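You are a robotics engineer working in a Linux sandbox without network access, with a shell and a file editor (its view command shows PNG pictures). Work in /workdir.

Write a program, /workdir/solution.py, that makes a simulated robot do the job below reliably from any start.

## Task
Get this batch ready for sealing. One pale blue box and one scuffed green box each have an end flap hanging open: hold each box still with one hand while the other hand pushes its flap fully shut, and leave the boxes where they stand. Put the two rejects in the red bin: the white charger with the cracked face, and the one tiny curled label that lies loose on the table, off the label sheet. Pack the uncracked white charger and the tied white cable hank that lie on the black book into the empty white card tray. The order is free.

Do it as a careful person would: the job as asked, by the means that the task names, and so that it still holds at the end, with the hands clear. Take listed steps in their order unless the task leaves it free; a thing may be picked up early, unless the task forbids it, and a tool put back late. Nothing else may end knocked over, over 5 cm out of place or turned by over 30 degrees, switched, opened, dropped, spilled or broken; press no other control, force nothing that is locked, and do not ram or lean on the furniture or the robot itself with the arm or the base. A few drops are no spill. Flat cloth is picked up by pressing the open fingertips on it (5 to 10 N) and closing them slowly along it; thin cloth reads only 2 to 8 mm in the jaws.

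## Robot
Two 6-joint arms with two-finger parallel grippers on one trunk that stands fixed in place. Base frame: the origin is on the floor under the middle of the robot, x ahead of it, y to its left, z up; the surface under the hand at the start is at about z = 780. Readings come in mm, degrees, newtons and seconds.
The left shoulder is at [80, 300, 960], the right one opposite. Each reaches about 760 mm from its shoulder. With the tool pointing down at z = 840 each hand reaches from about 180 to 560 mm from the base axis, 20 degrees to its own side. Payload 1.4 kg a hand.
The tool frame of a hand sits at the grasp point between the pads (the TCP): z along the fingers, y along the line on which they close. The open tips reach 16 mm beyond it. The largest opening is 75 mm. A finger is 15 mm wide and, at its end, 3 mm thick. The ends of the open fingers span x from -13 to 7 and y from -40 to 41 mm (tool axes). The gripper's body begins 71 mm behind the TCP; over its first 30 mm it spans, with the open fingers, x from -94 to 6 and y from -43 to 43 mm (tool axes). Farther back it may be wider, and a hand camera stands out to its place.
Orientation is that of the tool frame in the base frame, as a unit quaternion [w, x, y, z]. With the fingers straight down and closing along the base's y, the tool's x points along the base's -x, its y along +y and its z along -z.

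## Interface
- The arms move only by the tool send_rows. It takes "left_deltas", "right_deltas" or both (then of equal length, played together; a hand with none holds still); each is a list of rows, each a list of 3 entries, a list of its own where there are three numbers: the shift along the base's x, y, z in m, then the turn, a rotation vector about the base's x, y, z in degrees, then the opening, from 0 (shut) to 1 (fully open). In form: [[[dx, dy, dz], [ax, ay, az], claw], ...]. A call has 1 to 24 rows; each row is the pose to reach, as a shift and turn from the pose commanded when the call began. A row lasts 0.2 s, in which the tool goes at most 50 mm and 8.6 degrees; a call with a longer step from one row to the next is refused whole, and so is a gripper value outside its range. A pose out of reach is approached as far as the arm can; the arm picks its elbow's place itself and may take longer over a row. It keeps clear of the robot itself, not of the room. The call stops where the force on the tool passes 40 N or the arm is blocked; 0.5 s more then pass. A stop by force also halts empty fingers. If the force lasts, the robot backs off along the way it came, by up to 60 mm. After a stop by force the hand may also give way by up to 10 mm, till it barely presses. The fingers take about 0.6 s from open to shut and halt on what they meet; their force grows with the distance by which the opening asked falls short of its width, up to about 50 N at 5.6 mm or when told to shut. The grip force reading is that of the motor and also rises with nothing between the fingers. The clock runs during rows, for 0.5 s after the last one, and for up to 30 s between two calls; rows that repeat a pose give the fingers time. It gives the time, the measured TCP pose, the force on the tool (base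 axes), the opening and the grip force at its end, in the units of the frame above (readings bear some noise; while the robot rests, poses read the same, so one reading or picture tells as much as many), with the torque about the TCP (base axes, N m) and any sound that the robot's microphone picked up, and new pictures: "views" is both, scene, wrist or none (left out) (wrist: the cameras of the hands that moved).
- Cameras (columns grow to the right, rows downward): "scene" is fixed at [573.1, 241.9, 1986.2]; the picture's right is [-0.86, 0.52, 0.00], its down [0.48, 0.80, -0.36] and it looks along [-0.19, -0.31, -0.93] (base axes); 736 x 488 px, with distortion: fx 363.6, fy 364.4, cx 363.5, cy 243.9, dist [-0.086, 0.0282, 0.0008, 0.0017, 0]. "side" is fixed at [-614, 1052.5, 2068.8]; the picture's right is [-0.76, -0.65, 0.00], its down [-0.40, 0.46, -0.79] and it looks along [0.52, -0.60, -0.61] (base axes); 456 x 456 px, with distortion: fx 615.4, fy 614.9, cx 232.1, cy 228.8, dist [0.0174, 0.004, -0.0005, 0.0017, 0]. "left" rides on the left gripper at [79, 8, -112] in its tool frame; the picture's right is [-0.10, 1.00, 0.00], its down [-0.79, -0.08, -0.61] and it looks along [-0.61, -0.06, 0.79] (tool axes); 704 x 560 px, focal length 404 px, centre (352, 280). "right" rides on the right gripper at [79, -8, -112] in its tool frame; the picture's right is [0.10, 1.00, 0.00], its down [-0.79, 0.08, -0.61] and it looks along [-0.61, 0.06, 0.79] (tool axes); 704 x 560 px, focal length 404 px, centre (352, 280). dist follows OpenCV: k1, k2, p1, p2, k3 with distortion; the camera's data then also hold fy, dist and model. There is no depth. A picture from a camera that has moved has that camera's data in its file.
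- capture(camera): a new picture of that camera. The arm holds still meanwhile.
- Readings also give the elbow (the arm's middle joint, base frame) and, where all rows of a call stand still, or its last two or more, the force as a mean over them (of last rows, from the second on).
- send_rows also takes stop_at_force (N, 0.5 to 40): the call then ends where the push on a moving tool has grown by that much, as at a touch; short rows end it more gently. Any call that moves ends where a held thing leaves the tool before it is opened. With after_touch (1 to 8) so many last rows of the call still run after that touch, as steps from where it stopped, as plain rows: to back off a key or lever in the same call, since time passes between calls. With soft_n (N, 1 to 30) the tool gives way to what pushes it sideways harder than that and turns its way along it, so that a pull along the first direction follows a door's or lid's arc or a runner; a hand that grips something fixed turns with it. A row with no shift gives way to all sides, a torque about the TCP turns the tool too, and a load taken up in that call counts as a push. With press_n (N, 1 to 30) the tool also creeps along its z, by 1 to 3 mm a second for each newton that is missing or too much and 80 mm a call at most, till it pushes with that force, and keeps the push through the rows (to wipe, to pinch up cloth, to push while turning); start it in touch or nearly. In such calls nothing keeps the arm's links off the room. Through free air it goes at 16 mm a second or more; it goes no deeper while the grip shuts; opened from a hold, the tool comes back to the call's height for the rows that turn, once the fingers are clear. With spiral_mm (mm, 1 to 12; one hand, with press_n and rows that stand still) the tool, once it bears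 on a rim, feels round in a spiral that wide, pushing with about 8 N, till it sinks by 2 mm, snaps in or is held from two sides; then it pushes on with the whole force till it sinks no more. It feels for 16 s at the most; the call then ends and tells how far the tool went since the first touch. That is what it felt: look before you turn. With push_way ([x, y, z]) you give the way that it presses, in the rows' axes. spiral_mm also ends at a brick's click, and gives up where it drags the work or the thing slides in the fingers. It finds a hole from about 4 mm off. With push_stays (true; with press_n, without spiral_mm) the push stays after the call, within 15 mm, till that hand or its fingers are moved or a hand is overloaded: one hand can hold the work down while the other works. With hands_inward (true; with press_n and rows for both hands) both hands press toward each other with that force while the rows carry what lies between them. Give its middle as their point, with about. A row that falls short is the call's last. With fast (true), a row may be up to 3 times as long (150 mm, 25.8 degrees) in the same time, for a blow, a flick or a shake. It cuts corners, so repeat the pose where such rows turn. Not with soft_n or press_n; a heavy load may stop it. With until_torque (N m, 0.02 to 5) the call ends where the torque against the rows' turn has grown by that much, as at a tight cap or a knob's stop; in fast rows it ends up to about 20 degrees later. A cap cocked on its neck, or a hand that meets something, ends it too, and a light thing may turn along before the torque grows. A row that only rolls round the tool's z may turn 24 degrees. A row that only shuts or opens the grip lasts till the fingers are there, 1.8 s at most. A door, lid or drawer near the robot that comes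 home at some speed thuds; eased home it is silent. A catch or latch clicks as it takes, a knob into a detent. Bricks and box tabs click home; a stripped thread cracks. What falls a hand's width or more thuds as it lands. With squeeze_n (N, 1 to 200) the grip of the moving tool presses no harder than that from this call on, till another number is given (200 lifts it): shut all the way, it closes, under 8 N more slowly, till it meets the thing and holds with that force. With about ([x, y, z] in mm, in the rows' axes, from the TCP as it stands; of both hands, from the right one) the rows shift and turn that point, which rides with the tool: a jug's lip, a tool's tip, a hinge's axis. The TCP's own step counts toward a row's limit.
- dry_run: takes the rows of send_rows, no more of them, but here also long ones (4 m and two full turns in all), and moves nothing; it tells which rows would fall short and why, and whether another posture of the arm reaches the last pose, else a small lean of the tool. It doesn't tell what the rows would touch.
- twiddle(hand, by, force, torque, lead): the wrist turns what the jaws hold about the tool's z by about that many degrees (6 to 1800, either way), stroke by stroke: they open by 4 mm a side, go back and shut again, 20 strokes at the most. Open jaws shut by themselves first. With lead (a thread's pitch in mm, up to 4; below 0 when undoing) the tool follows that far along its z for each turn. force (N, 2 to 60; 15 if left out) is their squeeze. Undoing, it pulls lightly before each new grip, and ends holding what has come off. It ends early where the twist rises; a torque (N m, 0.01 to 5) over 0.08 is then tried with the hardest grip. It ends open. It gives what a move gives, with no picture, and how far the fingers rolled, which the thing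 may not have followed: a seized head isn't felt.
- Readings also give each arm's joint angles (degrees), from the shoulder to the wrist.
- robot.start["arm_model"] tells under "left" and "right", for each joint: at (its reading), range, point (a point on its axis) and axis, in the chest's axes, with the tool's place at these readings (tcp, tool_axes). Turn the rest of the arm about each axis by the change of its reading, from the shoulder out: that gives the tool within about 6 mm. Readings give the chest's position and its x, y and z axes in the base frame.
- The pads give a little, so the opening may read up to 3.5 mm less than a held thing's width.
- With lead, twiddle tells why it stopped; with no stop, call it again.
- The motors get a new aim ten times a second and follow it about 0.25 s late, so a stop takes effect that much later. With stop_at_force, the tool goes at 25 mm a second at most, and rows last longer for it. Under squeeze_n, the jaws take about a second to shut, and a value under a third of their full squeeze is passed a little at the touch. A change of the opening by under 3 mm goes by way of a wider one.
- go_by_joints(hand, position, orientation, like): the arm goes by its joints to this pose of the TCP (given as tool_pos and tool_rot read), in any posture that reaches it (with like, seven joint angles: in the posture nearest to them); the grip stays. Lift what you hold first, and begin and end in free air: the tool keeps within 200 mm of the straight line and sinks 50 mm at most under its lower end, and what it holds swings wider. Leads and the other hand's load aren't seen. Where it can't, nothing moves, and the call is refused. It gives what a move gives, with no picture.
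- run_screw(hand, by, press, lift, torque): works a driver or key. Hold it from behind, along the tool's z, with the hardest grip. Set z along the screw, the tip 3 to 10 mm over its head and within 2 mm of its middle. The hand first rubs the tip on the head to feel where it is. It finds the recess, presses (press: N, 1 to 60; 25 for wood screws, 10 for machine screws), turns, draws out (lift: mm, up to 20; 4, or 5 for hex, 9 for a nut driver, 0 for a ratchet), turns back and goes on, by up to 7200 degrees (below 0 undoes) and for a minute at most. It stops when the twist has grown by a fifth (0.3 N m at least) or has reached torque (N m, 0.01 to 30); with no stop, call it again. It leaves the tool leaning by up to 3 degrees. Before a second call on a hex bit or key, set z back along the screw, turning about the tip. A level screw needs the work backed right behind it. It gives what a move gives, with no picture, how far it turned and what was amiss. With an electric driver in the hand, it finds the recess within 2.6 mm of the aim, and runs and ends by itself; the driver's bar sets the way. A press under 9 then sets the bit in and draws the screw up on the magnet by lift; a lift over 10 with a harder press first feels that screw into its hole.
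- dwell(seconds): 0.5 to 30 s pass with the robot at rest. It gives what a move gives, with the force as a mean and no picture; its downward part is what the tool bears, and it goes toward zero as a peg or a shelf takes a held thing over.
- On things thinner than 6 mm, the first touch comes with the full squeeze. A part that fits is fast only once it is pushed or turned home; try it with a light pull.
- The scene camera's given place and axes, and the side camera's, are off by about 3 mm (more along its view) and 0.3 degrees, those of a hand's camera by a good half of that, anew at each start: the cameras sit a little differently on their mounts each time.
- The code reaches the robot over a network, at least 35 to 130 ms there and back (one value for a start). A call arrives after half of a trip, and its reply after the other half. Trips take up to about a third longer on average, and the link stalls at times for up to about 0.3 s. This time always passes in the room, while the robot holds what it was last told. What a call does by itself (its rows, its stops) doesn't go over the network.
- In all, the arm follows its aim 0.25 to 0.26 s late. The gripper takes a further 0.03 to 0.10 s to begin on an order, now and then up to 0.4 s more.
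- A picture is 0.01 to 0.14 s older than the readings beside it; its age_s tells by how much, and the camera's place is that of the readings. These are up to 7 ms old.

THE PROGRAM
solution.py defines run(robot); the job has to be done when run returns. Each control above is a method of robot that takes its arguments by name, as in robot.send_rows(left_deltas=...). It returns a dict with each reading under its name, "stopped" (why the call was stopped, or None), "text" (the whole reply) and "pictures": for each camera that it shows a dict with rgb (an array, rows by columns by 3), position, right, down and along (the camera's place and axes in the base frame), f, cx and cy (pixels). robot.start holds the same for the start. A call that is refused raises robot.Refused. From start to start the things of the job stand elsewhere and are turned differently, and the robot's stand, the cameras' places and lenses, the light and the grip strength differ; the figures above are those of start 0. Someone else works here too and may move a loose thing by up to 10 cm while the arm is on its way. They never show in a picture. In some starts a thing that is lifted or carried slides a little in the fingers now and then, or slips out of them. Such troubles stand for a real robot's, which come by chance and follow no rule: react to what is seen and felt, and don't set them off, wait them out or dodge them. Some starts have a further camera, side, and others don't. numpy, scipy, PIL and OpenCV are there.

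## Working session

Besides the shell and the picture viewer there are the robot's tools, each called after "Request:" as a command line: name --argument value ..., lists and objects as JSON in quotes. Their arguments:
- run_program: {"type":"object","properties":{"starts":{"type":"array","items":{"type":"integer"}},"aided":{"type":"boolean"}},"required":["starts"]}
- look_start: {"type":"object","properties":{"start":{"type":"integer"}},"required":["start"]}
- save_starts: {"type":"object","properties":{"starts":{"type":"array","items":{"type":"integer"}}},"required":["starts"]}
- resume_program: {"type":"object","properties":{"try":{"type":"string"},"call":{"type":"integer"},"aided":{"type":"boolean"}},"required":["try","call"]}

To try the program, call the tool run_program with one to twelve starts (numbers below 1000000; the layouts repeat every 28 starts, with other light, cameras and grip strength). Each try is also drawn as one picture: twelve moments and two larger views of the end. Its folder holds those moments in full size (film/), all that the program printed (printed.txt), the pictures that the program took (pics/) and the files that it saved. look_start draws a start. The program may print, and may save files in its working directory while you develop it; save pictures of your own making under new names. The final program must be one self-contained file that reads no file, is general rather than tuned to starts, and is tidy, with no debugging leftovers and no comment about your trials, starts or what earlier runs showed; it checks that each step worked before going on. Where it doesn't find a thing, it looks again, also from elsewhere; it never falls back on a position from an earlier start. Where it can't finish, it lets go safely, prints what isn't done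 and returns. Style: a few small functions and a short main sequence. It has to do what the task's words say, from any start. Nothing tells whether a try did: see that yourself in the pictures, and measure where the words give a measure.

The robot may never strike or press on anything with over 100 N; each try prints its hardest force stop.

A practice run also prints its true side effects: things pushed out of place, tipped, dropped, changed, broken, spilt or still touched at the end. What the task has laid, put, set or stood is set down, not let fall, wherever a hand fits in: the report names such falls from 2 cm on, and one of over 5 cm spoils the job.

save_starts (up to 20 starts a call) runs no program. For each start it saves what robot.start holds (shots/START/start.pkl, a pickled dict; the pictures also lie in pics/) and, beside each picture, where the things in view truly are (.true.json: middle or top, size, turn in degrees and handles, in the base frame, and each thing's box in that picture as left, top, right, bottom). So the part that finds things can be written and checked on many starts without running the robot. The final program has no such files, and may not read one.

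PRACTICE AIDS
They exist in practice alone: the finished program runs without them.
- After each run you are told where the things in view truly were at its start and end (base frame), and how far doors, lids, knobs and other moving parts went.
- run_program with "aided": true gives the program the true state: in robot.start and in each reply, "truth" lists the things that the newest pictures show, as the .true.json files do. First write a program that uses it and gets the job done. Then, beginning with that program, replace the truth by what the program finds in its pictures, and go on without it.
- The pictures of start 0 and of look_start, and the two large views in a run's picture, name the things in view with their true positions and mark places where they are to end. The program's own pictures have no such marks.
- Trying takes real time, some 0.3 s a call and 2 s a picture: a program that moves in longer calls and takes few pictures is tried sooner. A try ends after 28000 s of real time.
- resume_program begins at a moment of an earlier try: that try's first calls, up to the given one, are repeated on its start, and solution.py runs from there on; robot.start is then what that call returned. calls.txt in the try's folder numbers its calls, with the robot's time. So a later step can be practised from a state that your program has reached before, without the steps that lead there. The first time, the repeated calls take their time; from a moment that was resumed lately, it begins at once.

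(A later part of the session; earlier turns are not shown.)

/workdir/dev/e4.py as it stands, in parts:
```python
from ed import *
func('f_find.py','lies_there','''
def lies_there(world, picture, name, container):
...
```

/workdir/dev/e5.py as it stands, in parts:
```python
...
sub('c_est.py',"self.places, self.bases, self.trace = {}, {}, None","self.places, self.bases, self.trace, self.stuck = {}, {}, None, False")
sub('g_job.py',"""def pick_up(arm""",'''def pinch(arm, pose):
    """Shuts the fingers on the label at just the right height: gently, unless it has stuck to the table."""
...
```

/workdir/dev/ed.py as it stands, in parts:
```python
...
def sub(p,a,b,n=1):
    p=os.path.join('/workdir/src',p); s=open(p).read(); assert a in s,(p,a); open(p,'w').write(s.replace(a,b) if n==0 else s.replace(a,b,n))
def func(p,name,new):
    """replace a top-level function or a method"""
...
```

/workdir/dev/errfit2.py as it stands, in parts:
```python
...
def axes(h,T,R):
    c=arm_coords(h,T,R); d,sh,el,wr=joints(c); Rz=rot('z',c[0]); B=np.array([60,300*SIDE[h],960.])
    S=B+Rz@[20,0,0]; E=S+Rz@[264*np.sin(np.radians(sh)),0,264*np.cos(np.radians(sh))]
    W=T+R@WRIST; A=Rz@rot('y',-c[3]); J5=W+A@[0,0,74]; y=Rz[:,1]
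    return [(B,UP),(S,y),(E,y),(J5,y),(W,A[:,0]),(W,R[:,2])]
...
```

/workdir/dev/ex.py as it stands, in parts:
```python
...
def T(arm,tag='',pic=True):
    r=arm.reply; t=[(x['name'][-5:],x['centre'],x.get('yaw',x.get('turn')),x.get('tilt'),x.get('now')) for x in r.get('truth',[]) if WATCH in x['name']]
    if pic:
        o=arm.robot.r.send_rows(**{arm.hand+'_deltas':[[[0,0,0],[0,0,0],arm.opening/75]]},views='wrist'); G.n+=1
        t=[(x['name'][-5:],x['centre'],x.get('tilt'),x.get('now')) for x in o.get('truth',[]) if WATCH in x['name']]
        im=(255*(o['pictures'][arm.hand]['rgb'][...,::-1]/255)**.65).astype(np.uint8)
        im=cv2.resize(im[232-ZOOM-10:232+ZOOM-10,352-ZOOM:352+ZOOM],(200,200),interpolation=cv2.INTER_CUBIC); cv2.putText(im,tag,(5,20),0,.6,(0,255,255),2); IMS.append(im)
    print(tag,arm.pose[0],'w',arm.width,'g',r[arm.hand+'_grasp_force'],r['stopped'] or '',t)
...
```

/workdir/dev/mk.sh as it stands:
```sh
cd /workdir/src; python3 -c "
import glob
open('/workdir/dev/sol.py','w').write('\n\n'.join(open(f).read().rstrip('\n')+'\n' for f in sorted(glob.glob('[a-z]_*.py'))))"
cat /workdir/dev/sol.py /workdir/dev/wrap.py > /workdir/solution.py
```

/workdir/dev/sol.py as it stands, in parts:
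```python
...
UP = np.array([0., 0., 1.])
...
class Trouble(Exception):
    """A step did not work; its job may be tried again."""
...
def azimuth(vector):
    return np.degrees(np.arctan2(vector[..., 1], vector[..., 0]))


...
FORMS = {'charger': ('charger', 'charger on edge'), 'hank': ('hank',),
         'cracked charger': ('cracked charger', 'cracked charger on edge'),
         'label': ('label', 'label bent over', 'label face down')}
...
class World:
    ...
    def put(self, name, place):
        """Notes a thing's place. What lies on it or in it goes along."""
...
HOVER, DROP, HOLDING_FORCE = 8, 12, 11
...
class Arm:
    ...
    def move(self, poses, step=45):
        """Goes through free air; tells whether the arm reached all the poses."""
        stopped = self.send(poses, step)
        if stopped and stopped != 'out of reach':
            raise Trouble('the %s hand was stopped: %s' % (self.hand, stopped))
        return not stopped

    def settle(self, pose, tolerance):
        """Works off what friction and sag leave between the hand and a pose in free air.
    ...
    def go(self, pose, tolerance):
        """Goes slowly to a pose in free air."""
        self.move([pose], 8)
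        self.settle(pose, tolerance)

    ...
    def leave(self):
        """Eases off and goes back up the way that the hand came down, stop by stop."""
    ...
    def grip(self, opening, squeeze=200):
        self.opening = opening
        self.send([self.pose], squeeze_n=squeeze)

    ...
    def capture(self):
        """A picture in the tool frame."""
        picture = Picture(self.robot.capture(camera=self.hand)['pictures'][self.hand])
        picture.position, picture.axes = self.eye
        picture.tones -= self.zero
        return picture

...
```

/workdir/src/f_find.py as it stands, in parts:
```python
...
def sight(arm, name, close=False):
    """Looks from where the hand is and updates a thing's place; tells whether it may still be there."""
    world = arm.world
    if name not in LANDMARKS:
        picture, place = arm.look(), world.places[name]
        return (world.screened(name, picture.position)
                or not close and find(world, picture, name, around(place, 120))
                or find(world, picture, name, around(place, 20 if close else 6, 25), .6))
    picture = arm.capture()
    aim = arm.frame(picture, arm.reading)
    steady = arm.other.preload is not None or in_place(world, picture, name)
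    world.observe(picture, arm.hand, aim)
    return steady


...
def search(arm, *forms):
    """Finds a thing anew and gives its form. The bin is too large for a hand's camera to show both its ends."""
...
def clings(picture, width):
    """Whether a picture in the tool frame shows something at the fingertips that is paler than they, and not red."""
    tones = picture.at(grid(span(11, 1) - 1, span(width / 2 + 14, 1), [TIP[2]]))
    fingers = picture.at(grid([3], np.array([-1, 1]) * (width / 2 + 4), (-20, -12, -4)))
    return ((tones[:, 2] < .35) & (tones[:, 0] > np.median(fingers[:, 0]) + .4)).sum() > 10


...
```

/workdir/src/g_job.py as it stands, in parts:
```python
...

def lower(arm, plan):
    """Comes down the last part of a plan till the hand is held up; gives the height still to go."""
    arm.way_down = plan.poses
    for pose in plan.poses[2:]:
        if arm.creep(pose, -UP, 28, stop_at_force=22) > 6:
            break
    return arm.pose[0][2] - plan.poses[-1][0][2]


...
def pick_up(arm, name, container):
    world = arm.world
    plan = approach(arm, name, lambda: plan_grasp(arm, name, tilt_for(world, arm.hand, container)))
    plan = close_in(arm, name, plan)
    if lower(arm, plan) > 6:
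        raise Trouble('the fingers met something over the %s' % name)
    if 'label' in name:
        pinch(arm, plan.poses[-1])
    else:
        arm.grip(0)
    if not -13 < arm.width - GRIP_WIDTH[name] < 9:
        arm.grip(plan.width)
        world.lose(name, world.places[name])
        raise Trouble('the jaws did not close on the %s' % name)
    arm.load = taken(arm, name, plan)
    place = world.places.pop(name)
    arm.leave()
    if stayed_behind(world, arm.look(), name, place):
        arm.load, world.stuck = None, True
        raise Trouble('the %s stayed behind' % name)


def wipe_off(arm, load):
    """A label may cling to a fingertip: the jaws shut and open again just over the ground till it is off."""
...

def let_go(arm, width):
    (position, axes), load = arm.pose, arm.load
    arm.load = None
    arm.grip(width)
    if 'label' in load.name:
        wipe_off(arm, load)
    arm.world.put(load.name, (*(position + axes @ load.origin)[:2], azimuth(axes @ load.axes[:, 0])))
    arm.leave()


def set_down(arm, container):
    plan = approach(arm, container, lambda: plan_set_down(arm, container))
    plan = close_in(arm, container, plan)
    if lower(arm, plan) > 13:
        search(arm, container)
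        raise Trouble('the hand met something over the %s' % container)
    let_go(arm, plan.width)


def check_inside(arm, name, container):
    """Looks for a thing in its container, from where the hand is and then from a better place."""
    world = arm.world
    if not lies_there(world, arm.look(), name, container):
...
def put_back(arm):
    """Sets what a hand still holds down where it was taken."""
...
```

```bash
cd /workdir/dev; python3 - <<'E'
from ed import *
sub('f_find.py','(tones[:, 2] < .35) & (tones[:, 0] > np.median(fingers[:, 0]) + .4)).sum() > 10','(tones[:, 2] < .4) & (tones[:, 0] > np.median(fingers[:, 0]) + .45)).sum() > 20')
func('g_job.py','let_go','''def let_go(arm, width):
    (position, axes), load = arm.pose, arm.load
    arm.load = None
    arm.grip(width)
    arm.world.put(load.name, (*(position + axes @ load.origin)[:2], azimuth(axes @ load.axes[:, 0])))
''')
sub('g_job.py','''    arm.grip(0)
    arm.load = load
    raise Trouble('the label clings''','''    arm.grip(0)
    arm.load = load
    del arm.world.places[load.name]
    raise Trouble('the label clings''')
sub('g_job.py','''        raise Trouble('the hand met something over the %s' % container)
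    let_go(arm, plan.width)
''','''        raise Trouble('the hand met something over the %s' % container)
    load = arm.load
    let_go(arm, plan.width)
    if 'label' in load.name:
        wipe_off(arm, load)
    arm.leave()
''')
sub('g_job.py','''    lower(arm, plan)
    let_go(arm, plan.width)
''','''    lower(arm, plan)
    let_go(arm, plan.width)
    arm.leave()
''')
sub('g_job.py','''    world = arm.world
    if container not in world.places:
        search(arm, container)
''','''    world = arm.world
    if arm.load and arm.load.name not in FORMS[thing]:
        put_back(arm)
    if container not in world.places:
        search(arm, container)
''')
E
sh mk.sh
cat > b.py <<'E'
def body(robot, left, right, world):
    arm = right; p, R = arm.pose
    p = np.r_[p[:2], 814]
    T(arm, 'start')
    arm.move([(p, R)], 6); arm.settle((p, R), 2); T(arm, 'at')
    arm.grip(32); T(arm, 'open')
    for _ in range(10):
        arm.go((p + 40 * UP, R), 6)
        if not clings(arm.capture(), arm.width): break
        arm.go((p - DROP * UP, R), 2.5)
        arm.grip(0)
        arm.grip(32); T(arm, 'open')
    T(arm, 'end')
E
python3 ex.py 057_start147 86 b.py
```

```text
(no output)
```

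Request:
resume_program --try "057_start147" --call 86 --aided true

```text
start 147: the program ran to its end; ended at 242 s after 27 calls; force stops 0; side effects: none; picture: runs/070_start147/film.png
truly, at the start (base frame, mm): unsealed speaker box middle [520.0, -160.0, 811.0], turned -90.0 degrees; flap of the unsealed speaker box middle [429.0, -160.0, 801.0], turned to 51.4 degrees (shut 0.0, open 70.0); scuffed charger box middle [370.0, 10.0, 799.0], turned 0.0 degrees; flap of the scuffed charger box middle [370.0, -78.0, 802.0], turned to 47.6 degrees (shut 0.0, open 70.0); cracked wall charger middle [521.0, -322.0, 793.0], turned -5.0 degrees; reject bin top [452.0, -576.0, 784.0], turned 146.0 degrees; curled stray label middle [430.0, -300.0, 780.0], turned -90.0 degrees; wall charger middle [486.0, 349.0, 806.0], turned 170.0 degrees; card tray inside top [577.0, 113.0, 782.0], turned -94.0 degrees; tied cable hank middle [518.0, 254.0, 801.0], turned -89.0 degrees; tally book middle [500.0, 320.0, 786.0], turned 0.0 degrees; pocket speaker middle [526.0, -160.0, 805.0], turned -90.0 degrees; rear flap of the scuffed charger box middle [370.0, 84.0, 796.0], turned to 0.0 degrees (shut 0.0, open 70.0); flap of the sealed charger box marked c middle [652.0, -271.0, 832.0], turned to 0.0 degrees (shut 0.0, open 70.0); seal label middle [646.0, -269.0, 811.0], turned 97.0 degrees; seal label middle [648.0, -258.0, 820.0], turned -83.0 degrees
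truly, at the end (base frame, mm): unsealed speaker box middle [520.0, -160.0, 811.0], turned -90.0 degrees; flap of the unsealed speaker box middle [429.0, -160.0, 801.0], turned to 51.4 degrees (shut 0.0, open 70.0); scuffed charger box middle [370.0, 10.0, 799.0], turned 0.0 degrees; flap of the scuffed charger box middle [370.0, -78.0, 802.0], turned to 47.6 degrees (shut 0.0, open 70.0); cracked wall charger middle [521.0, -322.0, 793.0], turned -5.0 degrees; reject bin top [447.0, -576.0, 784.0], turned 147.0 degrees; curled stray label middle [413.0, -595.0, 785.0], turned -133.0 degrees; wall charger middle [486.0, 349.0, 806.0], turned 170.0 degrees; card tray inside top [577.0, 113.0, 782.0], turned -94.0 degrees; tied cable hank middle [518.0, 254.0, 801.0], turned -89.0 degrees; reject bin middle [447.0, -576.0, 842.0], turned 147.0 degrees; curled stray label end middle [420.0, -601.0, 785.0], turned to -15.9 degrees (shut 0.0, open 90.0); flap of the loosely sealed speaker box middle [657.0, -472.0, 874.0], turned to -0.0 degrees (shut 0.0, open 70.0); flap of the sealed speaker box marked e middle [658.0, -466.0, 812.0], turned to 0.0 degrees (shut 0.0, open 70.0); seal end of the sealed speaker box marked f middle [661.0, -382.0, 903.0], turned to 90.0 degrees (shut 0.0, open 90.0); loosely sealed speaker box middle [722.0, -466.0, 872.0], turned -85.0 degrees
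truly, parts that move: flap of the unsealed speaker box turns from 0 (shut) to 70 (open) degrees: 51.4 at the start, 51.4 to 51.4 on the way, 51.4 at the end; flap of the scuffed charger box turns from 0 (shut) to 70 (open) degrees: 47.6 at the start, 47.6 to 47.6 on the way, 47.6 at the end; rear flap of the scuffed charger box turns from 0 (shut) to 70 (open) degrees: 0 at the start, 0 to 0 on the way, 0 at the end; flap of the sealed charger box marked c turns from 0 (shut) to 70 (open) degrees: 0 at the start, 0 to 0 on the way, 0 at the end; seal end of the sealed speaker box marked f turns from 0 (shut) to 90 (open) degrees: 90 at the start, 90 to 90 on the way, 90 at the end; curled stray label end turns from 0 (shut) to 90 (open) degrees: 70.6 at the start, -62.2 to 71.2 on the way, -15.9 at the end; flap of the loosely sealed speaker box turns from 0 (shut) to 70 (open) degrees: -0 at the start, -0 to -0 on the way, -0 at the end; flap of the sealed speaker box marked e turns from 0 (shut) to 70 (open) degrees: 0 at the start, 0 to 0 on the way, 0 at the end
start [ 445.5 -593.8  807.2] w 0.0 g 55.2  [('label', [438.0, -594.0, 791.0], 178, None)]
at [ 445.1 -594.   813. ] w 0.0 g 54.7  [('label', [440.0, -595.0, 799.0], 177, None)]
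open [ 447.  -594.2  813.5] w 31.9 g 0.1  [('label', [430.0, -590.0, 795.0], 129, None), ('l end', [434.0, -594.0, 800.0], None, 70.6)]
open [ 444.  -593.6  800. ] w 31.9 g 0.1  [('label', [429.0, -588.0, 785.0], 163, None), ('l end', [430.0, -596.0, 785.0], None, -33.3)]
open [ 449.  -596.4  800.1] w 31.9 g 0.1  [('label', [413.0, -595.0, 785.0], 172, None), ('l end', [420.0, -601.0, 785.0], None, -15.9)]
end [ 447.9 -594.3  857.5] w 31.9 g 0.0  [('label', [413.0, -595.0, 785.0], 172, None), ('l end', [420.0, -601.0, 785.0], None, -15.9)]
```

```bash
cd /workdir/dev; sh mk.sh; cp -r ../src ../src_v9
```

```text
(no output)
```

Request:
run_program --starts '[168,170,171,173,176,177,178,185]'

```text
start 168: the program ran to its end; ended at 1201 s after 588 calls; force stops 0; side effects: none; picture: runs/071_start168/film.png
truly, at the start (base frame, mm): unsealed speaker box middle [470.0, -110.0, 811.0], turned -90.0 degrees; flap of the unsealed speaker box middle [379.0, -110.0, 801.0], turned to 51.4 degrees (shut 0.0, open 70.0); scuffed charger box middle [320.0, 60.0, 799.0], turned 0.0 degrees; flap of the scuffed charger box middle [320.0, -28.0, 802.0], turned to 47.6 degrees (shut 0.0, open 70.0); cracked wall charger middle [515.0, -309.0, 793.0], turned 35.0 degrees; curled stray label middle [380.0, -250.0, 780.0], turned -90.0 degrees; wall charger middle [469.0, 406.0, 806.0], turned 160.0 degrees; card tray inside top [490.0, 137.0, 782.0], turned -175.0 degrees; tied cable hank middle [422.0, 338.0, 801.0], turned -87.0 degrees; curled stray label end middle [374.0, -250.0, 784.0], turned to -64.0 degrees (shut 0.0, open 90.0); tally book middle [450.0, 370.0, 786.0], turned 0.0 degrees; rear flap of the scuffed charger box middle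 [320.0, 134.0, 796.0], turned to 0.0 degrees (shut 0.0, open 70.0); flap of the sealed speaker box marked f middle [608.0, -331.0, 874.0], turned to -0.0 degrees (shut 0.0, open 70.0); card tray middle [490.0, 137.0, 793.0], turned -175.0 degrees; reject bin middle [381.0, -509.0, 842.0], turned 39.0 degrees; pocket speaker middle [476.0, -110.0, 805.0], turned -90.0 degrees
truly, at the end (base frame, mm): unsealed speaker box middle [470.0, -109.0, 811.0], turned -90.0 degrees; flap of the unsealed speaker box middle [405.0, -109.0, 812.0], turned to -0.0 degrees (shut 0.0, open 70.0); scuffed charger box middle [321.0, 60.0, 799.0], turned 0.0 degrees; flap of the scuffed charger box middle [320.0, -14.0, 796.0], turned to 0.0 degrees (shut 0.0, open 70.0); cracked wall charger middle [382.0, -493.0, 797.0], turned 41.0 degrees; reject bin top [381.0, -509.0, 784.0], turned 39.0 degrees; wall charger middle [499.0, 158.0, 797.0], turned 95.0 degrees; card tray inside top [490.0, 137.0, 782.0], turned -175.0 degrees; tied cable hank middle [493.0, 108.0, 791.0], turned -84.0 degrees; reject bin middle [381.0, -509.0, 842.0], turned 39.0 degrees; tally book middle [450.0, 370.0, 786.0], turned 0.0 degrees
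truly, parts that move: flap of the unsealed speaker box turns from 0 (shut) to 70 (open) degrees: 51.4 at the start, -0 to 51.5 on the way, -0 at the end; flap of the scuffed charger box turns from 0 (shut) to 70 (open) degrees: 47.6 at the start, -0 to 47.8 on the way, 0 at the end; curled stray label end turns from 0 (shut) to 90 (open) degrees: -64 at the start, -130 to -64 on the way, -110.9 at the end; rear flap of the scuffed charger box turns from 0 (shut) to 70 (open) degrees: 0 at the start, 0 to 0 on the way, 0 at the end; flap of the sealed speaker box marked f turns from 0 (shut) to 70 (open) degrees: -0 at the start, -0 to -0 on the way, -0 at the end; flap of the sealed charger box marked c turns from 0 (shut) to 70 (open) degrees: 0 at the start, 0 to 0 on the way, 0 at the end; flap of the sealed speaker box marked d turns from 0 (shut) to 70 (open) degrees: 0 at the start, 0 to 0 on the way, 0 at the end; seal end of the loosely sealed speaker box turns from 0 (shut) to 90 (open) degrees: 22 at the start, 22 to 22 on the way, 22 at the end
Not done: bin the label, since the label clings to a finger.

start 170: the program ran to its end; ended at 497 s after 258 calls; force stops 0; side effects: none; picture: runs/071_start170/film.png
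truly, at the start (base frame, mm): unsealed speaker box middle [470.0, -60.0, 811.0], turned -90.0 degrees; flap of the unsealed speaker box middle [379.0, -60.0, 801.0], turned to 51.4 degrees (shut 0.0, open 70.0); scuffed charger box middle [320.0, 110.0, 799.0], turned 0.0 degrees; flap of the scuffed charger box middle [320.0, 22.0, 802.0], turned to 47.6 degrees (shut 0.0, open 70.0); cracked wall charger middle [490.0, -231.0, 793.0], turned -101.0 degrees; reject bin top [451.0, -412.0, 784.0], turned -94.0 degrees; curled stray label middle [380.0, -200.0, 780.0], turned -90.0 degrees; wall charger middle [457.0, 489.0, 806.0], turned -39.0 degrees; card tray inside top [460.0, 121.0, 782.0], turned -8.0 degrees; tied cable hank middle [489.0, 401.0, 801.0], turned -79.0 degrees; curled stray label end middle [374.0, -200.0, 784.0], turned to -64.0 degrees (shut 0.0, open 90.0); tally book middle [450.0, 420.0, 786.0], turned 0.0 degrees; rear flap of the scuffed charger box middle [320.0, 184.0, 796.0], turned to 0.0 degrees (shut 0.0, open 70.0); pocket speaker middle [476.0, -60.0, 805.0], turned -90.0 degrees; reject bin middle [451.0, -412.0, 842.0], turned -94.0 degrees; card tray middle [460.0, 121.0, 793.0], turned -8.0 degrees
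truly, at the end (base frame, mm): unsealed speaker box middle [471.0, -59.0, 811.0], turned -90.0 degrees; flap of the unsealed speaker box middle [405.0, -59.0, 812.0], turned to -0.0 degrees (shut 0.0, open 70.0); scuffed charger box middle [320.0, 110.0, 799.0], turned 0.0 degrees; flap of the scuffed charger box middle [320.0, 36.0, 796.0], turned to 0.0 degrees (shut 0.0, open 70.0); cracked wall charger middle [462.0, -415.0, 797.0], turned -94.0 degrees; reject bin top [451.0, -412.0, 784.0], turned -94.0 degrees; wall charger middle [454.0, 141.0, 797.0], turned -98.0 degrees; card tray inside top [460.0, 119.0, 782.0], turned -8.0 degrees; tied cable hank middle [457.0, 89.0, 791.0], turned -103.0 degrees; reject bin middle [451.0, -412.0, 842.0], turned -94.0 degrees; tally book middle [450.0, 420.0, 786.0], turned 0.0 degrees
truly, parts that move: flap of the unsealed speaker box turns from 0 (shut) to 70 (open) degrees: 51.4 at the start, -0 to 51.6 on the way, -0 at the end; flap of the scuffed charger box turns from 0 (shut) to 70 (open) degrees: 47.6 at the start, -0 to 47.9 on the way, 0 at the end; curled stray label end turns from 0 (shut) to 90 (open) degrees: -64 at the start, -90.5 to -64 on the way, -89.6 at the end; rear flap of the scuffed charger box turns from 0 (shut) to 70 (open) degrees: 0 at the start, 0 to 0 on the way, 0 at the end; flap of the sealed charger box marked c turns from 0 (shut) to 70 (open) degrees: 0 at the start, 0 to 0 on the way, 0 at the end; flap of the sealed speaker box marked f turns from 0 (shut) to 70 (open) degrees: -0 at the start, -0 to -0 on the way, -0 at the end; end of the label in the first column of the first  turns from 0 (shut) to 90 (open) degrees: -0 at the start, -0 to -0 on the way, -0 at the end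; end of the label in the first column of the second turns from 0 (shut) to 90 (open) degrees: 0 at the start, 0 to 0 on the way, 0 at the end

start 171: the program ran to its end; ended at 528 s after 252 calls; force stops 0; side effects: none; picture: runs/071_start171/film.png
truly, at the start (base frame, mm): unsealed speaker box middle [520.0, -110.0, 811.0], turned -90.0 degrees; flap of the unsealed speaker box middle [429.0, -110.0, 801.0], turned to 51.4 degrees (shut 0.0, open 70.0); scuffed charger box middle [370.0, 60.0, 799.0], turned 0.0 degrees; flap of the scuffed charger box middle [370.0, -28.0, 802.0], turned to 47.6 degrees (shut 0.0, open 70.0); cracked wall charger middle [476.0, -237.0, 793.0], turned -85.0 degrees; reject bin top [447.0, -506.0, 784.0], turned -114.0 degrees; curled stray label middle [430.0, -250.0, 780.0], turned -90.0 degrees; wall charger middle [523.0, 441.0, 806.0], turned 44.0 degrees; card tray inside top [523.0, 125.0, 782.0], turned -86.0 degrees; tied cable hank middle [494.0, 355.0, 801.0], turned 115.0 degrees; tally book middle [500.0, 370.0, 786.0], turned 0.0 degrees; rear flap of the scuffed charger box middle [370.0, 134.0, 796.0], turned to 0.0 degrees (shut 0.0, open 70.0); reject bin middle [447.0, -506.0, 842.0], turned -114.0 degrees; card tray middle [523.0, 125.0, 793.0], turned -86.0 degrees; pocket speaker middle [526.0, -110.0, 805.0], turned -90.0 degrees; seal end of the sealed speaker box marked f middle [661.0, -332.0, 903.0], turned to 90.0 degrees (shut 0.0, open 90.0)
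truly, at the end (base frame, mm): unsealed speaker box middle [521.0, -110.0, 811.0], turned -90.0 degrees; flap of the unsealed speaker box middle [456.0, -110.0, 812.0], turned to -0.0 degrees (shut 0.0, open 70.0); scuffed charger box middle [370.0, 60.0, 799.0], turned 0.0 degrees; flap of the scuffed charger box middle [370.0, -14.0, 796.0], turned to 0.0 degrees (shut 0.0, open 70.0); cracked wall charger middle [438.0, -515.0, 797.0], turned -105.0 degrees; reject bin top [447.0, -506.0, 784.0], turned -114.0 degrees; wall charger middle [501.0, 112.0, 797.0], turned 4.0 degrees; card tray inside top [526.0, 125.0, 782.0], turned -86.0 degrees; tied cable hank middle [557.0, 129.0, 791.0], turned 5.0 degrees; reject bin middle [447.0, -506.0, 842.0], turned -114.0 degrees
truly, parts that move: flap of the unsealed speaker box turns from 0 (shut) to 70 (open) degrees: 51.4 at the start, -0 to 51.5 on the way, -0 at the end; flap of the scuffed charger box turns from 0 (shut) to 70 (open) degrees: 47.6 at the start, -0 to 47.8 on the way, 0 at the end; rear flap of the scuffed charger box turns from 0 (shut) to 70 (open) degrees: 0 at the start, 0 to 0 on the way, 0 at the end; seal end of the sealed speaker box marked f turns from 0 (shut) to 90 (open) degrees: 90 at the start, 90 to 90 on the way, 90 at the end; flap of the sealed charger box marked c turns from 0 (shut) to 70 (open) degrees: 0 at the start, 0 to 0 on the way, 0 at the end; end of the label in the first column of the first  turns from 0 (shut) to 90 (open) degrees: -0 at the start, -0 to -0 on the way, -0 at the end; end of the label in the first column of the second turns from 0 (shut) to 90 (open) degrees: 0 at the start, 0 to 0 on the way, 0 at the end; end of the label in the second column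 of the first turns from 0 (shut) to 90 (open) degrees: -0 at the start, -0 to -0 on the way, -0 at the end

start 173: the program ran to its end; ended at 488 s after 249 calls; force stops 0; side effects: none; picture: runs/071_start173/film.png
truly, at the start (base frame, mm): unsealed speaker box middle [520.0, -110.0, 811.0], turned -90.0 degrees; flap of the unsealed speaker box middle [429.0, -110.0, 801.0], turned to 51.4 degrees (shut 0.0, open 70.0); scuffed charger box middle [370.0, 60.0, 799.0], turned 0.0 degrees; flap of the scuffed charger box middle [370.0, -28.0, 802.0], turned to 47.6 degrees (shut 0.0, open 70.0); cracked wall charger middle [524.0, -244.0, 793.0], turned 50.0 degrees; reject bin top [397.0, -531.0, 784.0], turned -96.0 degrees; curled stray label middle [430.0, -250.0, 780.0], turned -90.0 degrees; wall charger middle [500.0, 425.0, 806.0], turned -44.0 degrees; card tray inside top [531.0, 113.0, 782.0], turned 9.0 degrees; tied cable hank middle [490.0, 289.0, 801.0], turned -73.0 degrees; tally book middle [500.0, 370.0, 786.0], turned 0.0 degrees; rear flap of the scuffed charger box middle [370.0, 134.0, 796.0], turned to 0.0 degrees (shut 0.0, open 70.0); reject bin middle [397.0, -531.0, 842.0], turned -96.0 degrees; pocket speaker middle [526.0, -110.0, 805.0], turned -90.0 degrees; card tray middle [531.0, 113.0, 793.0], turned 9.0 degrees; flap of the sealed charger box marked c middle [652.0, -221.0, 832.0], turned to 0.0 degrees (shut 0.0, open 70.0)
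truly, at the end (base frame, mm): unsealed speaker box middle [522.0, -110.0, 811.0], turned -90.0 degrees; flap of the unsealed speaker box middle [456.0, -110.0, 812.0], turned to -0.0 degrees (shut 0.0, open 70.0); scuffed charger box middle [370.0, 61.0, 799.0], turned 0.0 degrees; flap of the scuffed charger box middle [370.0, -13.0, 796.0], turned to 0.0 degrees (shut 0.0, open 70.0); cracked wall charger middle [383.0, -526.0, 797.0], turned 74.0 degrees; reject bin top [397.0, -531.0, 784.0], turned -96.0 degrees; wall charger middle [519.0, 134.0, 797.0], turned -74.0 degrees; card tray inside top [532.0, 115.0, 782.0], turned 11.0 degrees; tied cable hank middle [540.0, 86.0, 791.0], turned -81.0 degrees; reject bin middle [397.0, -531.0, 842.0], turned -96.0 degrees
truly, parts that move: flap of the unsealed speaker box turns from 0 (shut) to 70 (open) degrees: 51.4 at the start, -0 to 51.5 on the way, -0 at the end; flap of the scuffed charger box turns from 0 (shut) to 70 (open) degrees: 47.6 at the start, -0 to 47.9 on the way, 0 at the end; rear flap of the scuffed charger box turns from 0 (shut) to 70 (open) degrees: 0 at the start, 0 to 0 on the way, 0 at the end; flap of the sealed charger box marked c turns from 0 (shut) to 70 (open) degrees: 0 at the start, 0 to 0 on the way, 0 at the end; flap of the sealed speaker box marked d turns from 0 (shut) to 70 (open) degrees: 0 at the start, 0 to 0 on the way, 0 at the end; flap of the loosely sealed speaker box turns from 0 (shut) to 70 (open) degrees: -0 at the start, -0 to -0 on the way, -0 at the end; end of the label in the first column of the first  turns from 0 (shut) to 90 (open) degrees: -0 at the start, -0 to -0 on the way, -0 at the end; end of the label in the second column of the first turns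 from 0 (shut) to 90 (open) degrees: -0 at the start, -0 to -0 on the way, -0 at the end

start 176: the program ran to its end; ended at 504 s after 256 calls; force stops 0; side effects: none; picture: runs/071_start176/film.png
truly, at the start (base frame, mm): unsealed speaker box middle [570.0, -60.0, 811.0], turned -90.0 degrees; flap of the unsealed speaker box middle [479.0, -60.0, 801.0], turned to 51.4 degrees (shut 0.0, open 70.0); scuffed charger box middle [420.0, 110.0, 799.0], turned 0.0 degrees; flap of the scuffed charger box middle [420.0, 22.0, 802.0], turned to 47.6 degrees (shut 0.0, open 70.0); cracked wall charger middle [557.0, -243.0, 793.0], turned -123.0 degrees; reject bin top [506.0, -499.0, 784.0], turned -38.0 degrees; wall charger middle [520.0, 421.0, 806.0], turned -69.0 degrees; card tray inside top [574.0, 214.0, 782.0], turned 127.0 degrees; tied cable hank middle [592.0, 335.0, 801.0], turned -82.0 degrees; rear flap of the scuffed charger box middle [420.0, 184.0, 796.0], turned to 0.0 degrees (shut 0.0, open 70.0); card tray middle [420.0, 110.0, 796.0], turned 0.0 degrees; tally book middle [550.0, 420.0, 786.0], turned 0.0 degrees; card tray middle [574.0, 214.0, 793.0], turned 127.0 degrees; reject bin middle [506.0, -499.0, 842.0], turned -38.0 degrees; pocket speaker middle [576.0, -60.0, 805.0], turned -90.0 degrees; flap of the sealed speaker box marked f middle [708.0, -281.0, 874.0], turned to -0.0 degrees (shut 0.0, open 70.0)
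truly, at the end (base frame, mm): unsealed speaker box middle [577.0, -61.0, 811.0], turned -90.0 degrees; flap of the unsealed speaker box middle [512.0, -61.0, 812.0], turned to -0.0 degrees (shut 0.0, open 70.0); scuffed charger box middle [420.0, 110.0, 799.0], turned 0.0 degrees; flap of the scuffed charger box middle [420.0, 36.0, 796.0], turned to 0.0 degrees (shut 0.0, open 70.0); cracked wall charger middle [512.0, -488.0, 797.0], turned -38.0 degrees; reject bin top [506.0, -499.0, 784.0], turned -38.0 degrees; wall charger middle [553.0, 208.0, 797.0], turned -143.0 degrees; card tray inside top [575.0, 214.0, 782.0], turned 127.0 degrees; tied cable hank middle [604.0, 233.0, 791.0], turned -143.0 degrees; reject bin middle [506.0, -499.0, 842.0], turned -38.0 degrees
truly, parts that move: flap of the unsealed speaker box turns from 0 (shut) to 70 (open) degrees: 51.4 at the start, -0 to 51.6 on the way, -0 at the end; flap of the scuffed charger box turns from 0 (shut) to 70 (open) degrees: 47.6 at the start, -0 to 47.9 on the way, 0 at the end; rear flap of the scuffed charger box turns from 0 (shut) to 70 (open) degrees: 0 at the start, 0 to 0 on the way, 0 at the end; flap of the sealed speaker box marked f turns from 0 (shut) to 70 (open) degrees: -0 at the start, -0 to -0 on the way, -0 at the end; flap of the loosely sealed speaker box turns from 0 (shut) to 70 (open) degrees: -0 at the start, -0 to -0 on the way, -0 at the end; flap of the sealed speaker box marked d turns from 0 (shut) to 70 (open) degrees: 0 at the start, 0 to 0 on the way, 0 at the end; flap of the sealed speaker box marked e turns from 0 (shut) to 70 (open) degrees: 0 at the start, 0 to 0 on the way, 0 at the end; flap of the sealed charger box marked c turns from 0 (shut) to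 70 (open) degrees: 0 at the start, 0 to 0 on the way, 0 at the end

start 177: the program ran to its end; ended at 530 s after 272 calls; force stops 0; side effects: none; picture: runs/071_start177/film.png
truly, at the start (base frame, mm): unsealed speaker box middle [570.0, -160.0, 811.0], turned -90.0 degrees; flap of the unsealed speaker box middle [479.0, -160.0, 801.0], turned to 51.4 degrees (shut 0.0, open 70.0); scuffed charger box middle [420.0, 10.0, 799.0], turned 0.0 degrees; flap of the scuffed charger box middle [420.0, -78.0, 802.0], turned to 47.6 degrees (shut 0.0, open 70.0); cracked wall charger middle [547.0, -281.0, 793.0], turned 76.0 degrees; reject bin top [419.0, -446.0, 784.0], turned -177.0 degrees; curled stray label middle [480.0, -300.0, 780.0], turned -90.0 degrees; wall charger middle [511.0, 366.0, 806.0], turned 78.0 degrees; card tray inside top [588.0, 38.0, 782.0], turned 156.0 degrees; tied cable hank middle [524.0, 279.0, 801.0], turned 174.0 degrees; curled stray label end middle [474.0, -300.0, 784.0], turned to -64.0 degrees (shut 0.0, open 90.0); reject bin middle [419.0, -446.0, 842.0], turned -177.0 degrees; tally book middle [550.0, 320.0, 786.0], turned 0.0 degrees; rear flap of the scuffed charger box middle [420.0, 84.0, 796.0], turned to 0.0 degrees (shut 0.0, open 70.0); flap of the sealed charger box marked b middle [698.0, -269.0, 799.0], turned to 0.0 degrees (shut 0.0, open 70.0); seal end of the sealed speaker box marked f middle [711.0, -382.0, 903.0], turned to 90.0 degrees (shut 0.0, open 90.0)
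truly, at the end (base frame, mm): unsealed speaker box middle [574.0, -160.0, 811.0], turned -90.0 degrees; flap of the unsealed speaker box middle [509.0, -160.0, 812.0], turned to -0.0 degrees (shut 0.0, open 70.0); scuffed charger box middle [420.0, 10.0, 799.0], turned 0.0 degrees; flap of the scuffed charger box middle [420.0, -63.0, 796.0], turned to 0.0 degrees (shut 0.0, open 70.0); cracked wall charger middle [415.0, -422.0, 797.0], turned 3.0 degrees; reject bin top [419.0, -446.0, 784.0], turned -177.0 degrees; wall charger middle [604.0, 56.0, 797.0], turned 78.0 degrees; card tray inside top [588.0, 38.0, 782.0], turned 156.0 degrees; tied cable hank middle [576.0, 7.0, 791.0], turned 66.0 degrees; reject bin middle [419.0, -446.0, 842.0], turned -177.0 degrees
truly, parts that move: flap of the unsealed speaker box turns from 0 (shut) to 70 (open) degrees: 51.4 at the start, -0 to 51.5 on the way, -0 at the end; flap of the scuffed charger box turns from 0 (shut) to 70 (open) degrees: 47.6 at the start, -0 to 47.8 on the way, 0 at the end; curled stray label end turns from 0 (shut) to 90 (open) degrees: -64 at the start, -94.7 to 11.2 on the way, 11.2 at the end; rear flap of the scuffed charger box turns from 0 (shut) to 70 (open) degrees: 0 at the start, 0 to 0 on the way, 0 at the end; flap of the sealed charger box marked b turns from 0 (shut) to 70 (open) degrees: 0 at the start, 0 to 0 on the way, 0 at the end; seal end of the sealed speaker box marked f turns from 0 (shut) to 90 (open) degrees: 90 at the start, 90 to 90 on the way, 90 at the end; flap of the loosely sealed speaker box turns from 0 (shut) to 70 (open) degrees: -0 at the start, -0 to -0 on the way, -0 at the end; end of the label in the first column of the first  turns from 0 (shut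) to 90 (open) degrees: -0 at the start, -0 to -0 on the way, -0 at the end

start 178: the program ran to its end; ended at 1529 s after 756 calls; force stops 1, the hardest at 40 N; side effects: reject bin tipped; box left was pushed out of place; reject bin was pushed out of place; charger cracked is still touched; picture: runs/071_start178/film.png
truly, at the start (base frame, mm): unsealed speaker box middle [570.0, -60.0, 811.0], turned -90.0 degrees; flap of the unsealed speaker box middle [479.0, -60.0, 801.0], turned to 51.4 degrees (shut 0.0, open 70.0); scuffed charger box middle [420.0, 110.0, 799.0], turned 0.0 degrees; flap of the scuffed charger box middle [420.0, 22.0, 802.0], turned to 47.6 degrees (shut 0.0, open 70.0); cracked wall charger middle [602.0, -213.0, 793.0], turned -15.0 degrees; reject bin top [528.0, -414.0, 784.0], turned -127.0 degrees; wall charger middle [512.0, 416.0, 806.0], turned -76.0 degrees; card tray inside top [572.0, 147.0, 782.0], turned -77.0 degrees; tied cable hank middle [603.0, 352.0, 801.0], turned -3.0 degrees; rear flap of the scuffed charger box middle [420.0, 184.0, 796.0], turned to 0.0 degrees (shut 0.0, open 70.0); reject bin middle [528.0, -414.0, 842.0], turned -127.0 degrees; tally book middle [550.0, 420.0, 786.0], turned 0.0 degrees; card tray middle [420.0, 110.0, 796.0], turned 0.0 degrees; card tray middle [572.0, 147.0, 793.0], turned -77.0 degrees; pocket speaker middle [576.0, -60.0, 805.0], turned -90.0 degrees; flap of the sealed speaker box marked d middle [709.0, -280.0, 812.0], turned to 0.0 degrees (shut 0.0, open 70.0)
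truly, at the end (base frame, mm): unsealed speaker box middle [571.0, -60.0, 811.0], turned -90.0 degrees; flap of the unsealed speaker box middle [505.0, -60.0, 812.0], turned to 0.0 degrees (shut 0.0, open 70.0); scuffed charger box middle [441.0, 165.0, 799.0], turned 6.0 degrees; flap of the scuffed charger box middle [448.0, 91.0, 796.0], turned to -0.0 degrees (shut 0.0, open 70.0); cracked wall charger middle [110.0, -541.0, 969.0], turned 11.0 degrees; reject bin top [543.0, -399.0, 852.0], turned -128.0 degrees; wall charger middle [549.0, 150.0, 797.0], turned -166.0 degrees; card tray inside top [572.0, 147.0, 782.0], turned -77.0 degrees; tied cable hank middle [611.0, 156.0, 791.0], turned 14.0 degrees
truly, parts that move: flap of the unsealed speaker box turns from 0 (shut) to 70 (open) degrees: 51.4 at the start, -0 to 51.5 on the way, 0 at the end; flap of the scuffed charger box turns from 0 (shut) to 70 (open) degrees: 47.6 at the start, -0 to 47.7 on the way, -0 at the end; rear flap of the scuffed charger box turns from 0 (shut) to 70 (open) degrees: 0 at the start, 0 to 0 on the way, 0 at the end; flap of the sealed speaker box marked d turns from 0 (shut) to 70 (open) degrees: 0 at the start, 0 to 0 on the way, 0 at the end; flap of the sealed charger box marked b turns from 0 (shut) to 70 (open) degrees: 0 at the start, 0 to 0 on the way, 0 at the end; end of the label in the first column of the second turns from 0 (shut) to 90 (open) degrees: 0 at the start, 0 to 0 on the way, 0 at the end; end of the label in the second column of the first turns from 0 (shut) to 90 (open) degrees: -0 at the start, -0 to -0 on the way, -0 at the end; end of the label in the first column of the first  turns from 0 (shut) to 90 (open) degrees: -0 at the start,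 -0 to -0 on the way, -0 at the end
Not done: bin the label, since the right hand was stopped: stopped in row 1 (right hand): the arm was blocked (hand on something outside); the commanded pose is now the measured one.
Not done: bin the cracked charger, since the hand met something over the bin.
Not done: shut the green box, since the green box was not found.

start 185: the simulator could not run this start; take another
```

```bash
cd /workdir/dev; python3 sm.py 071 | cut -c1-200 | head -70; grep -n -m1 -A75 "^> search right" ../runs/071_start178/log.txt | cut -c1-170
```

```text
== 071_start168 END calls 588 clock 1201.3 cpu 452
  @130 !! search right label label bent over label face down the label was not found
  @379 !! set_down right bin the label clings to a finger
  @573 > put_back right @573
   lower -0 0 -3 -0 -1 2 -1 2 -1 0 -1 -0 0 -1
== 071_start170 END calls 258 clock 496.8 cpu 134
  @70 !! pick_up right cracked charger bin the cracked charger is no longer where it was
   lower -1 0 1 2 -1 1 -2 1
== 071_start171 END calls 252 clock 528.1 cpu 142
   lower 1 1 -3 2 1 3 -2 0
== 071_start173 END calls 249 clock 488.0 cpu 129
   lower -2 -0 0 -1 -1 3 -1 1
== 071_start176 END calls 256 clock 503.9 cpu 130
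   lower 1 -7 0 1 2 1 -1 1
== 071_start177 END calls 272 clock 529.6 cpu 129
  @46     46 LOST [ 473.7 -298.7  805.5] 0.2 stopped in row 1 (right hand): the held thing left the tool; the commanded pose is now the measured one 
  @46 !! pick_up right label bin the label slipped from the fingers
   lower -1 0 0 -1 -0 0 1 -2 1
== 071_start178 END calls 756 clock 1529.0 cpu 389
  @61 !! pick_up right label bin the label stayed behind
  @208 > search right bin @209
  @225 > search right bin @225
  @232 !! set_down right bin the hand met something over the bin
  @246 > search right bin @246
  @267 > search right bin @267
  @287 > search right bin @287
  @293 > put_back right @294
  @303 ['stops so far: 1', 'stopped in row 4 (right hand): the arm was blocked (hand on something outside); the commanded pose is now the measured one']
  @303 !! put_back right the right hand was stopped: stopped in row 4 (right hand): the arm was blocked (hand on something outside); the 
  @395 !! hold_down right blue box the right hand does not bear on the blue box
  @468 ['stops so far: 2, the hardest at 40 N', 'stopped in row 2 (right hand): the force on the tool passed its limit at 40 N (the readings are from after the stop); the commanded pose is now the mea
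  @481 !! shut_flap green box the flap of the green box does not show shut
  @488 > search right green box @489
  @521 ['stops so far: 3, the hardest at 40 N', 'stopped in row 2 (right hand): the arm was blocked; the commanded pose is now the measured one']
  @531 !! search right green box the green box was not found
  @531 > put_back right @532
  @537 ['stops so far: 4, the hardest at 40 N', 'stopped in row 2 (right hand): the arm was blocked (hand on something outside); the commanded pose is now the measured one']
  @537 !! put_back right the right hand was stopped: stopped in row 2 (right hand): the arm was blocked (hand on something outside); the 
  @537 > put_back right @537
  @542 ['stops so far: 5, the hardest at 40 N', 'stopped in row 2 (right hand): the arm was blocked (hand on something outside); the commanded pose is now the measured one']
  @542 > put_back right @542
  @547 ['stops so far: 6, the hardest at 40 N', 'stopped in row 2 (right hand): the arm was blocked (hand on something outside); the commanded pose is now the measured one']
  @547 > put_back right @547
  @553 ['stops so far: 7, the hardest at 40 N', 'stopped in row 1 (right hand): the arm was blocked (hand on something outside); the commanded pose is now the measured one']
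  @553 > put_back right @553
  @559 ['stops so far: 8, the hardest at 40 N', 'stopped in row 1 (right hand): the arm was blocked (hand on something outside); the commanded pose is now the measured one']
  @559 > put_back right @559
  @565 ['stops so far: 9, the hardest at 40 N', 'stopped in row 1 (right hand): the arm was blocked (hand on something outside); the commanded pose is now the measured one']
  @567 > search right bin @568
  @586 > search right bin @586
  @595 !! set_down right bin the hand met something over the bin
  @610 > search right bin @610
  @632 > search right bin @632
  @653 > search right bin @653
  @658 > put_back right @659
  @665 ['stops so far: 10, the hardest at 40 N', 'stopped in row 2 (right hand): the arm was blocked (hand on something outside); the commanded pose is now the measured one']
  @665 !! put_back right the right hand was stopped: stopped in row 2 (right hand): the arm was blocked (hand on something outside); the 
  @688 ['right hand out of reach, approached as far as the arm can: row 4 (row 4: the arm would meet the other arm; short by 6.0 mm and 1.0 degrees)', 'stops so far: 10, the hardest at 40 N']
  @691 ['stops so far: 11, the hardest at 40 N', 'stopped in row 2 (right hand): the arm was blocked; the commanded pose is now the measured one']
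  @703 > search right green box @704
  @744 !! search right green box the green box was not found
  @744 > put_back right @745
  @753 ['stops so far: 12, the hardest at 40 N', 'stopped in row 1 (right hand): the arm was blocked (hand on something outside); the commanded pose is now the measured one']
  @753 !! put_back right the right hand was stopped: stopped in row 1 (right hand): the arm was blocked (hand on something outside); the 
   lower -1 -0 0 -1 -1 1 -2 -0 139 140 139 139 2 1 -1 1 142 139 139 139
69:> search right label label bent over label face down @34
70-    35  95.1 r 19 [ 115.7 -534.   971.6] err [-0.2 -5.7  7.9] 1.3 F [ 1.9 -3.2  1.4] w 75.0  
71-    36  96.0 r 1 [ 115.7 -534.   971.6] err [-0.8  2.7  0.1] 0.2 F [0.7 0.2 0.6] w 75.0  
72-    38 101.3 r 22 [ 445.8 -205.8  934.5] err [-3.9  1.6  0.1] 0.6 F [-5.  -0.5 -1.8] w 75.0  
73-  look 39 right True 0.93/92 jump [1.5 0.  1.4] 0.2
74-  best 39 label [ 481.6 -197.1 -100.5] 0.74 d  3.3s
75-  best 39 label bent over [ 481.4 -198.2  -86.8] 0.72 d  3.7s
76-  best 39 label face down [490.8 -67.2 -84.8] 0.67 d  4.0s
77-> pick_up right label bin @39
78-  plan_grasp right label [ 483.1 -195.9  800.7] head 69 tilt -0 lean 0 w 32 cost 8 slack 18 0.3s
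79-    40 116.0 r 12 [ 483.1 -195.9  895.7] err [6.5 1.  6.3] 1.1 F [-0.2  0.1  1.2] w 31.9  
80-    41 116.8 r 1 [ 483.1 -195.9  895.7] err [-1.9 -1.7 -6. ] 0.9 F [5.4 1.8 1.8] w 31.9  
81-    42 117.6 r 1 [ 483.1 -195.9  895.7] err [-1.8 -1.5 -5.1] 0.9 F [-3.6 -0.8 -3.3] w 31.9  
82-  look 43 right True 0.94/17 jump [0.4 0.4 0.4] 0.1
83-  best 43 label [ 480.8 -198.3  -82.6] 0.72 d [-0.8 -1.3 17.9] 3.5s
84-  plan_grasp right label [ 480.6 -194.5  801. ] head 107 tilt -5 lean 0 w 32 cost 11 slack 23 0.4s
85-    44 124.0 r 8 [ 479.2 -190.1  896. ] err [ 0.5  1.6 -0.8] 0.2 F [4.7 1.3 0.3] w 31.9  
86-  look 45 right True 1.00/33 jump [ 0.5 -0.1  0.3] 0.5
87-  best 45 label [ 481.9 -197.6  -90. ] 0.72 d [ 1.1  0.8 -7.4] 4.0s
88-    46 130.7 r 2 [ 482.2 -193.7  824.1] err [ 1.4  3.3 10.7] 1.6 F [-2.  -1.   1.2] w 31.9  
89-    47 131.5 r 1 [ 482.2 -193.7  824.1] err [-1.9  1.1 -1.7] 0.2 F [-1.5  0.5  1.6] w 31.9  
90-  look 48 right False 0.00/0 jump [-0.  0. -0.] 0.0
91-  best 48 label [ 481.3 -200.5  -90.4] 0.77 d [-0.6 -2.9 -0.4] 4.6s
92-    49 137.5 r 1 [ 481.6 -196.7  812.1] err [ 1.  -1.7 -0.5] 0.4 F [-1.9  0.   0.9] w 31.9 G 
93-    50 138.4 r 1 [ 481.6 -196.7  811.5] err [ 1.7 -1.1 -1.1] 0.1 F [1.3 1.1 1.1] w 31.9 G 
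94-    51 139.2 r 1 [ 481.6 -196.7  810.5] err [-1.2 -0.7 -2.2] 0.4 F [1.6 0.7 0.5] w 31.9 G 
95-    52 140.1 r 1 [ 481.6 -196.7  806.5] err [-0.5 -0.1  0.1] 0.1 F [ 0.9  0.  -0.1] w 31.9 G 
96-    53 141.1 r 1 [ 481.6 -196.7  801. ] err [1.5 0.6 4.6] 0.5 F [3.7 1.7 0.2] w 31.9 G 
97-    54 142.1 r 1 [ 481.6 -196.7  801. ] err [-1.9 -0.6 -0.8] 0.4 F [-5.  -2.   1.2] w 31.9 G 
98-    55 143.0 r 1 [ 481.6 -196.7  800.2] err [-0.7 -0.1 -0.5] 0.2 F [-3.7 -1.8  0.1] w 31.9 G 
99-  =lower -1.337047710797151
100-    56 143.8 r 1 [ 481.6 -196.7  801. ] err [ 0.4  0.6 -1.2] 0.0 F [-7.  -2.7  0.6] w 31.9  
101-    57 146.3 r 1 [ 482.  -196.1  799.8] err [ 0.3  0.2 -0.5] 0.1 F [0.9 0.8 0.4] w 0.0 G 
102-    58 147.3 r 1 [ 481.6 -196.7  812.1] err [-4.1 -2.2 -8.9] 1.0 F [-2.2 -1.8 -1.8] w 0.0  
103-    59 148.1 r 1 [ 481.6 -196.7  812.1] err [ 0.2 -0.  -0.7] 0.3 F [ 1.   1.2 -2.2] w 0.0  
104-    60 149.2 r 1 [ 481.6 -196.7  824.1] err [-0.2  0.3 -0.6] 0.3 F [ 2.9  1.5 -2.9] w 0.0  
105-    61 151.8 r 1 [ 480.9 -192.1  896. ] err [ 1.9 -0.4 -0.8] 0.1 F [ 0.  -0.3 -3.2] w 0.0  
106-  look 62 right True 0.97/32 jump [0.2 0.2 0.4] 0.2
107-  best 62 label [ 491.8 -197.  -263.1] 0.67 d  3.5s
108-!! pick_up right label bin the label stayed behind
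109-> pick_up right label bin @62
110-  plan_grasp right label [ 490.4 -193.7  801. ] head 97 tilt -5 lean 0 w 32 cost 10 slack 18 0.3s
111-    63 157.3 r 3 [ 489.8 -189.2  896. ] err [ 2.7  1.5 11.2] 1.6 F [ 0.7 -1.  -0.5] w 31.9  
112-    64 158.1 r 1 [ 489.8 -189.2  896. ] err [0.1 0.4 1.2] 0.4 F [-4.9 -2.4  0.7] w 31.9  
113-  look 65 right True 1.00/19 jump [0.2 0.4 0.6] 0.1
114-  best 65 label [ 491.8 -196.9 -261.8] 0.68 d [-0.   0.   1.3] 3.7s
115-    66 164.5 r 2 [ 490.3 -193.7  824.1] err [1.5 0.7 1.3] 0.1 F [-3.6 -1.7  1.7] w 31.9  
116-  look 67 right False 0.00/0 jump [ 0.  0. -0.] 0.0
117-  best 67 label [ 492.2 -198.3 -259.8] 0.54 d [ 0.5 -1.4  2. ] 5.4s
118-    68 171.2 r 1 [ 490.7 -195.2  812.1] err [0.4 1.5 0.3] 0.1 F [-0.2 -0.7  1.2] w 31.9 G 
119-    69 172.3 r 1 [ 490.7 -195.2  806.5] err [-1.5  0.3 -0.5] 0.4 F [-3.3 -1.1  2. ] w 31.9 G 
120-    70 173.3 r 1 [ 490.7 -195.2  801. ] err [ 0.3 -1.3 -0.3] 0.2 F [0.7 0.1 2.1] w 31.9 G 
121-  =lower -0.2870868839909235
122-    71 174.3 r 1 [ 490.9 -196.5  800.7] err [-0.3  0.1 -0.5] 0.2 F [-0.6 -0.5  1.1] w 0.0 G 
123-    72 175.6 r 1 [ 490.7 -195.2  824.1] err [ -6.6  -3.  -13.4] 1.8 F [ 0.5  0.2 -2.7] w 0.0  
124-    73 176.4 r 1 [ 490.7 -195.2  824.1] err [2.9 1.2 1.4] 0.2 F [ 5.3  1.1 -1.6] w 0.0  
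125-    74 178.9 r 1 [ 489.8 -190.6  896. ] err [-0.1 -0.8 -0.1] 0.3 F [ 1.2 -0.6 -1.4] w 0.0  
126-  look 75 right True 1.00/29 jump [ 0.1  0.2 -0. ] 0.1
127-  best 75 label [ 494.1 -198.9 -436.2] 0.56 d  3.5s
128-  best 75 label bent over [ 494.4 -200.  -289.5] 0.43 d  3.6s
129-> set_down right bin @75
130-  plan_set_down right bin [ 514.9 -396.5  817.8] head -37 tilt 20 lean 0 w 32 cost 6 slack 24 1.5s
131-    77 194.1 r 25 [ 493.1 -379.9  982.8] err [3.4 4.2 3.3] 1.5 F [ 2.6  0.3 -0.8] w 0.0  
132-    78 194.9 r 1 [ 493.1 -379.9  982.8] err [ 0.2 -2.3  2.5] 0.9 F [10.3 -0.9  4. ] w 0.0  
133-  best 79 bin [ 539.5 -417.2 -127.3] 0.99 d [ 4. -5. -0.] 0.0s
134-  best 79 bin [ 543.5 -420.2 -127.3] 0.99 d [ 8. -8. -0.] 0.2s
135-  =in_place True
136-  look 79 right True 1.00/23 jump [-0.   0.4 -3.5] 0.4
137-    80 196.8 r 2 [ 499.1 -385.8  957.8] err [-0.6 -0.5 10. ] 1.0 F [ 3.  -0.6  2.4] w 0.0  
138-    81 197.7 r 1 [ 499.1 -385.8  957.8] err [-0.6  0.1 -2. ] 0.2 F [4.3 0.1 1.8] w 0.0  
139-  best 82 bin [ 529.6 -410.2 -126.6] 0.96 d [-5.  3.  1.] 0.0s
140-  best 82 bin [ 528.6 -409.2 -125.6] 0.96 d [-6.  4.  2.] 0.2s
141-  =in_place True
142-  look 82 right True 1.00/22 jump [ 0.1 -0.   1.2] 0.0
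143-    83 199.4 r 1 [ 501.6 -388.2  945.8] err [0.6 0.2 0.4] 0.2 F [0.5 0.3 1.3] w 0.0 G 
144-    84 201.6 r 1 [ 510.2 -394.8  913.8] err [ 1.2 -0.4  1.5] 0.3 F [-0.4  1.9  1.2] w 0.0 G 
```

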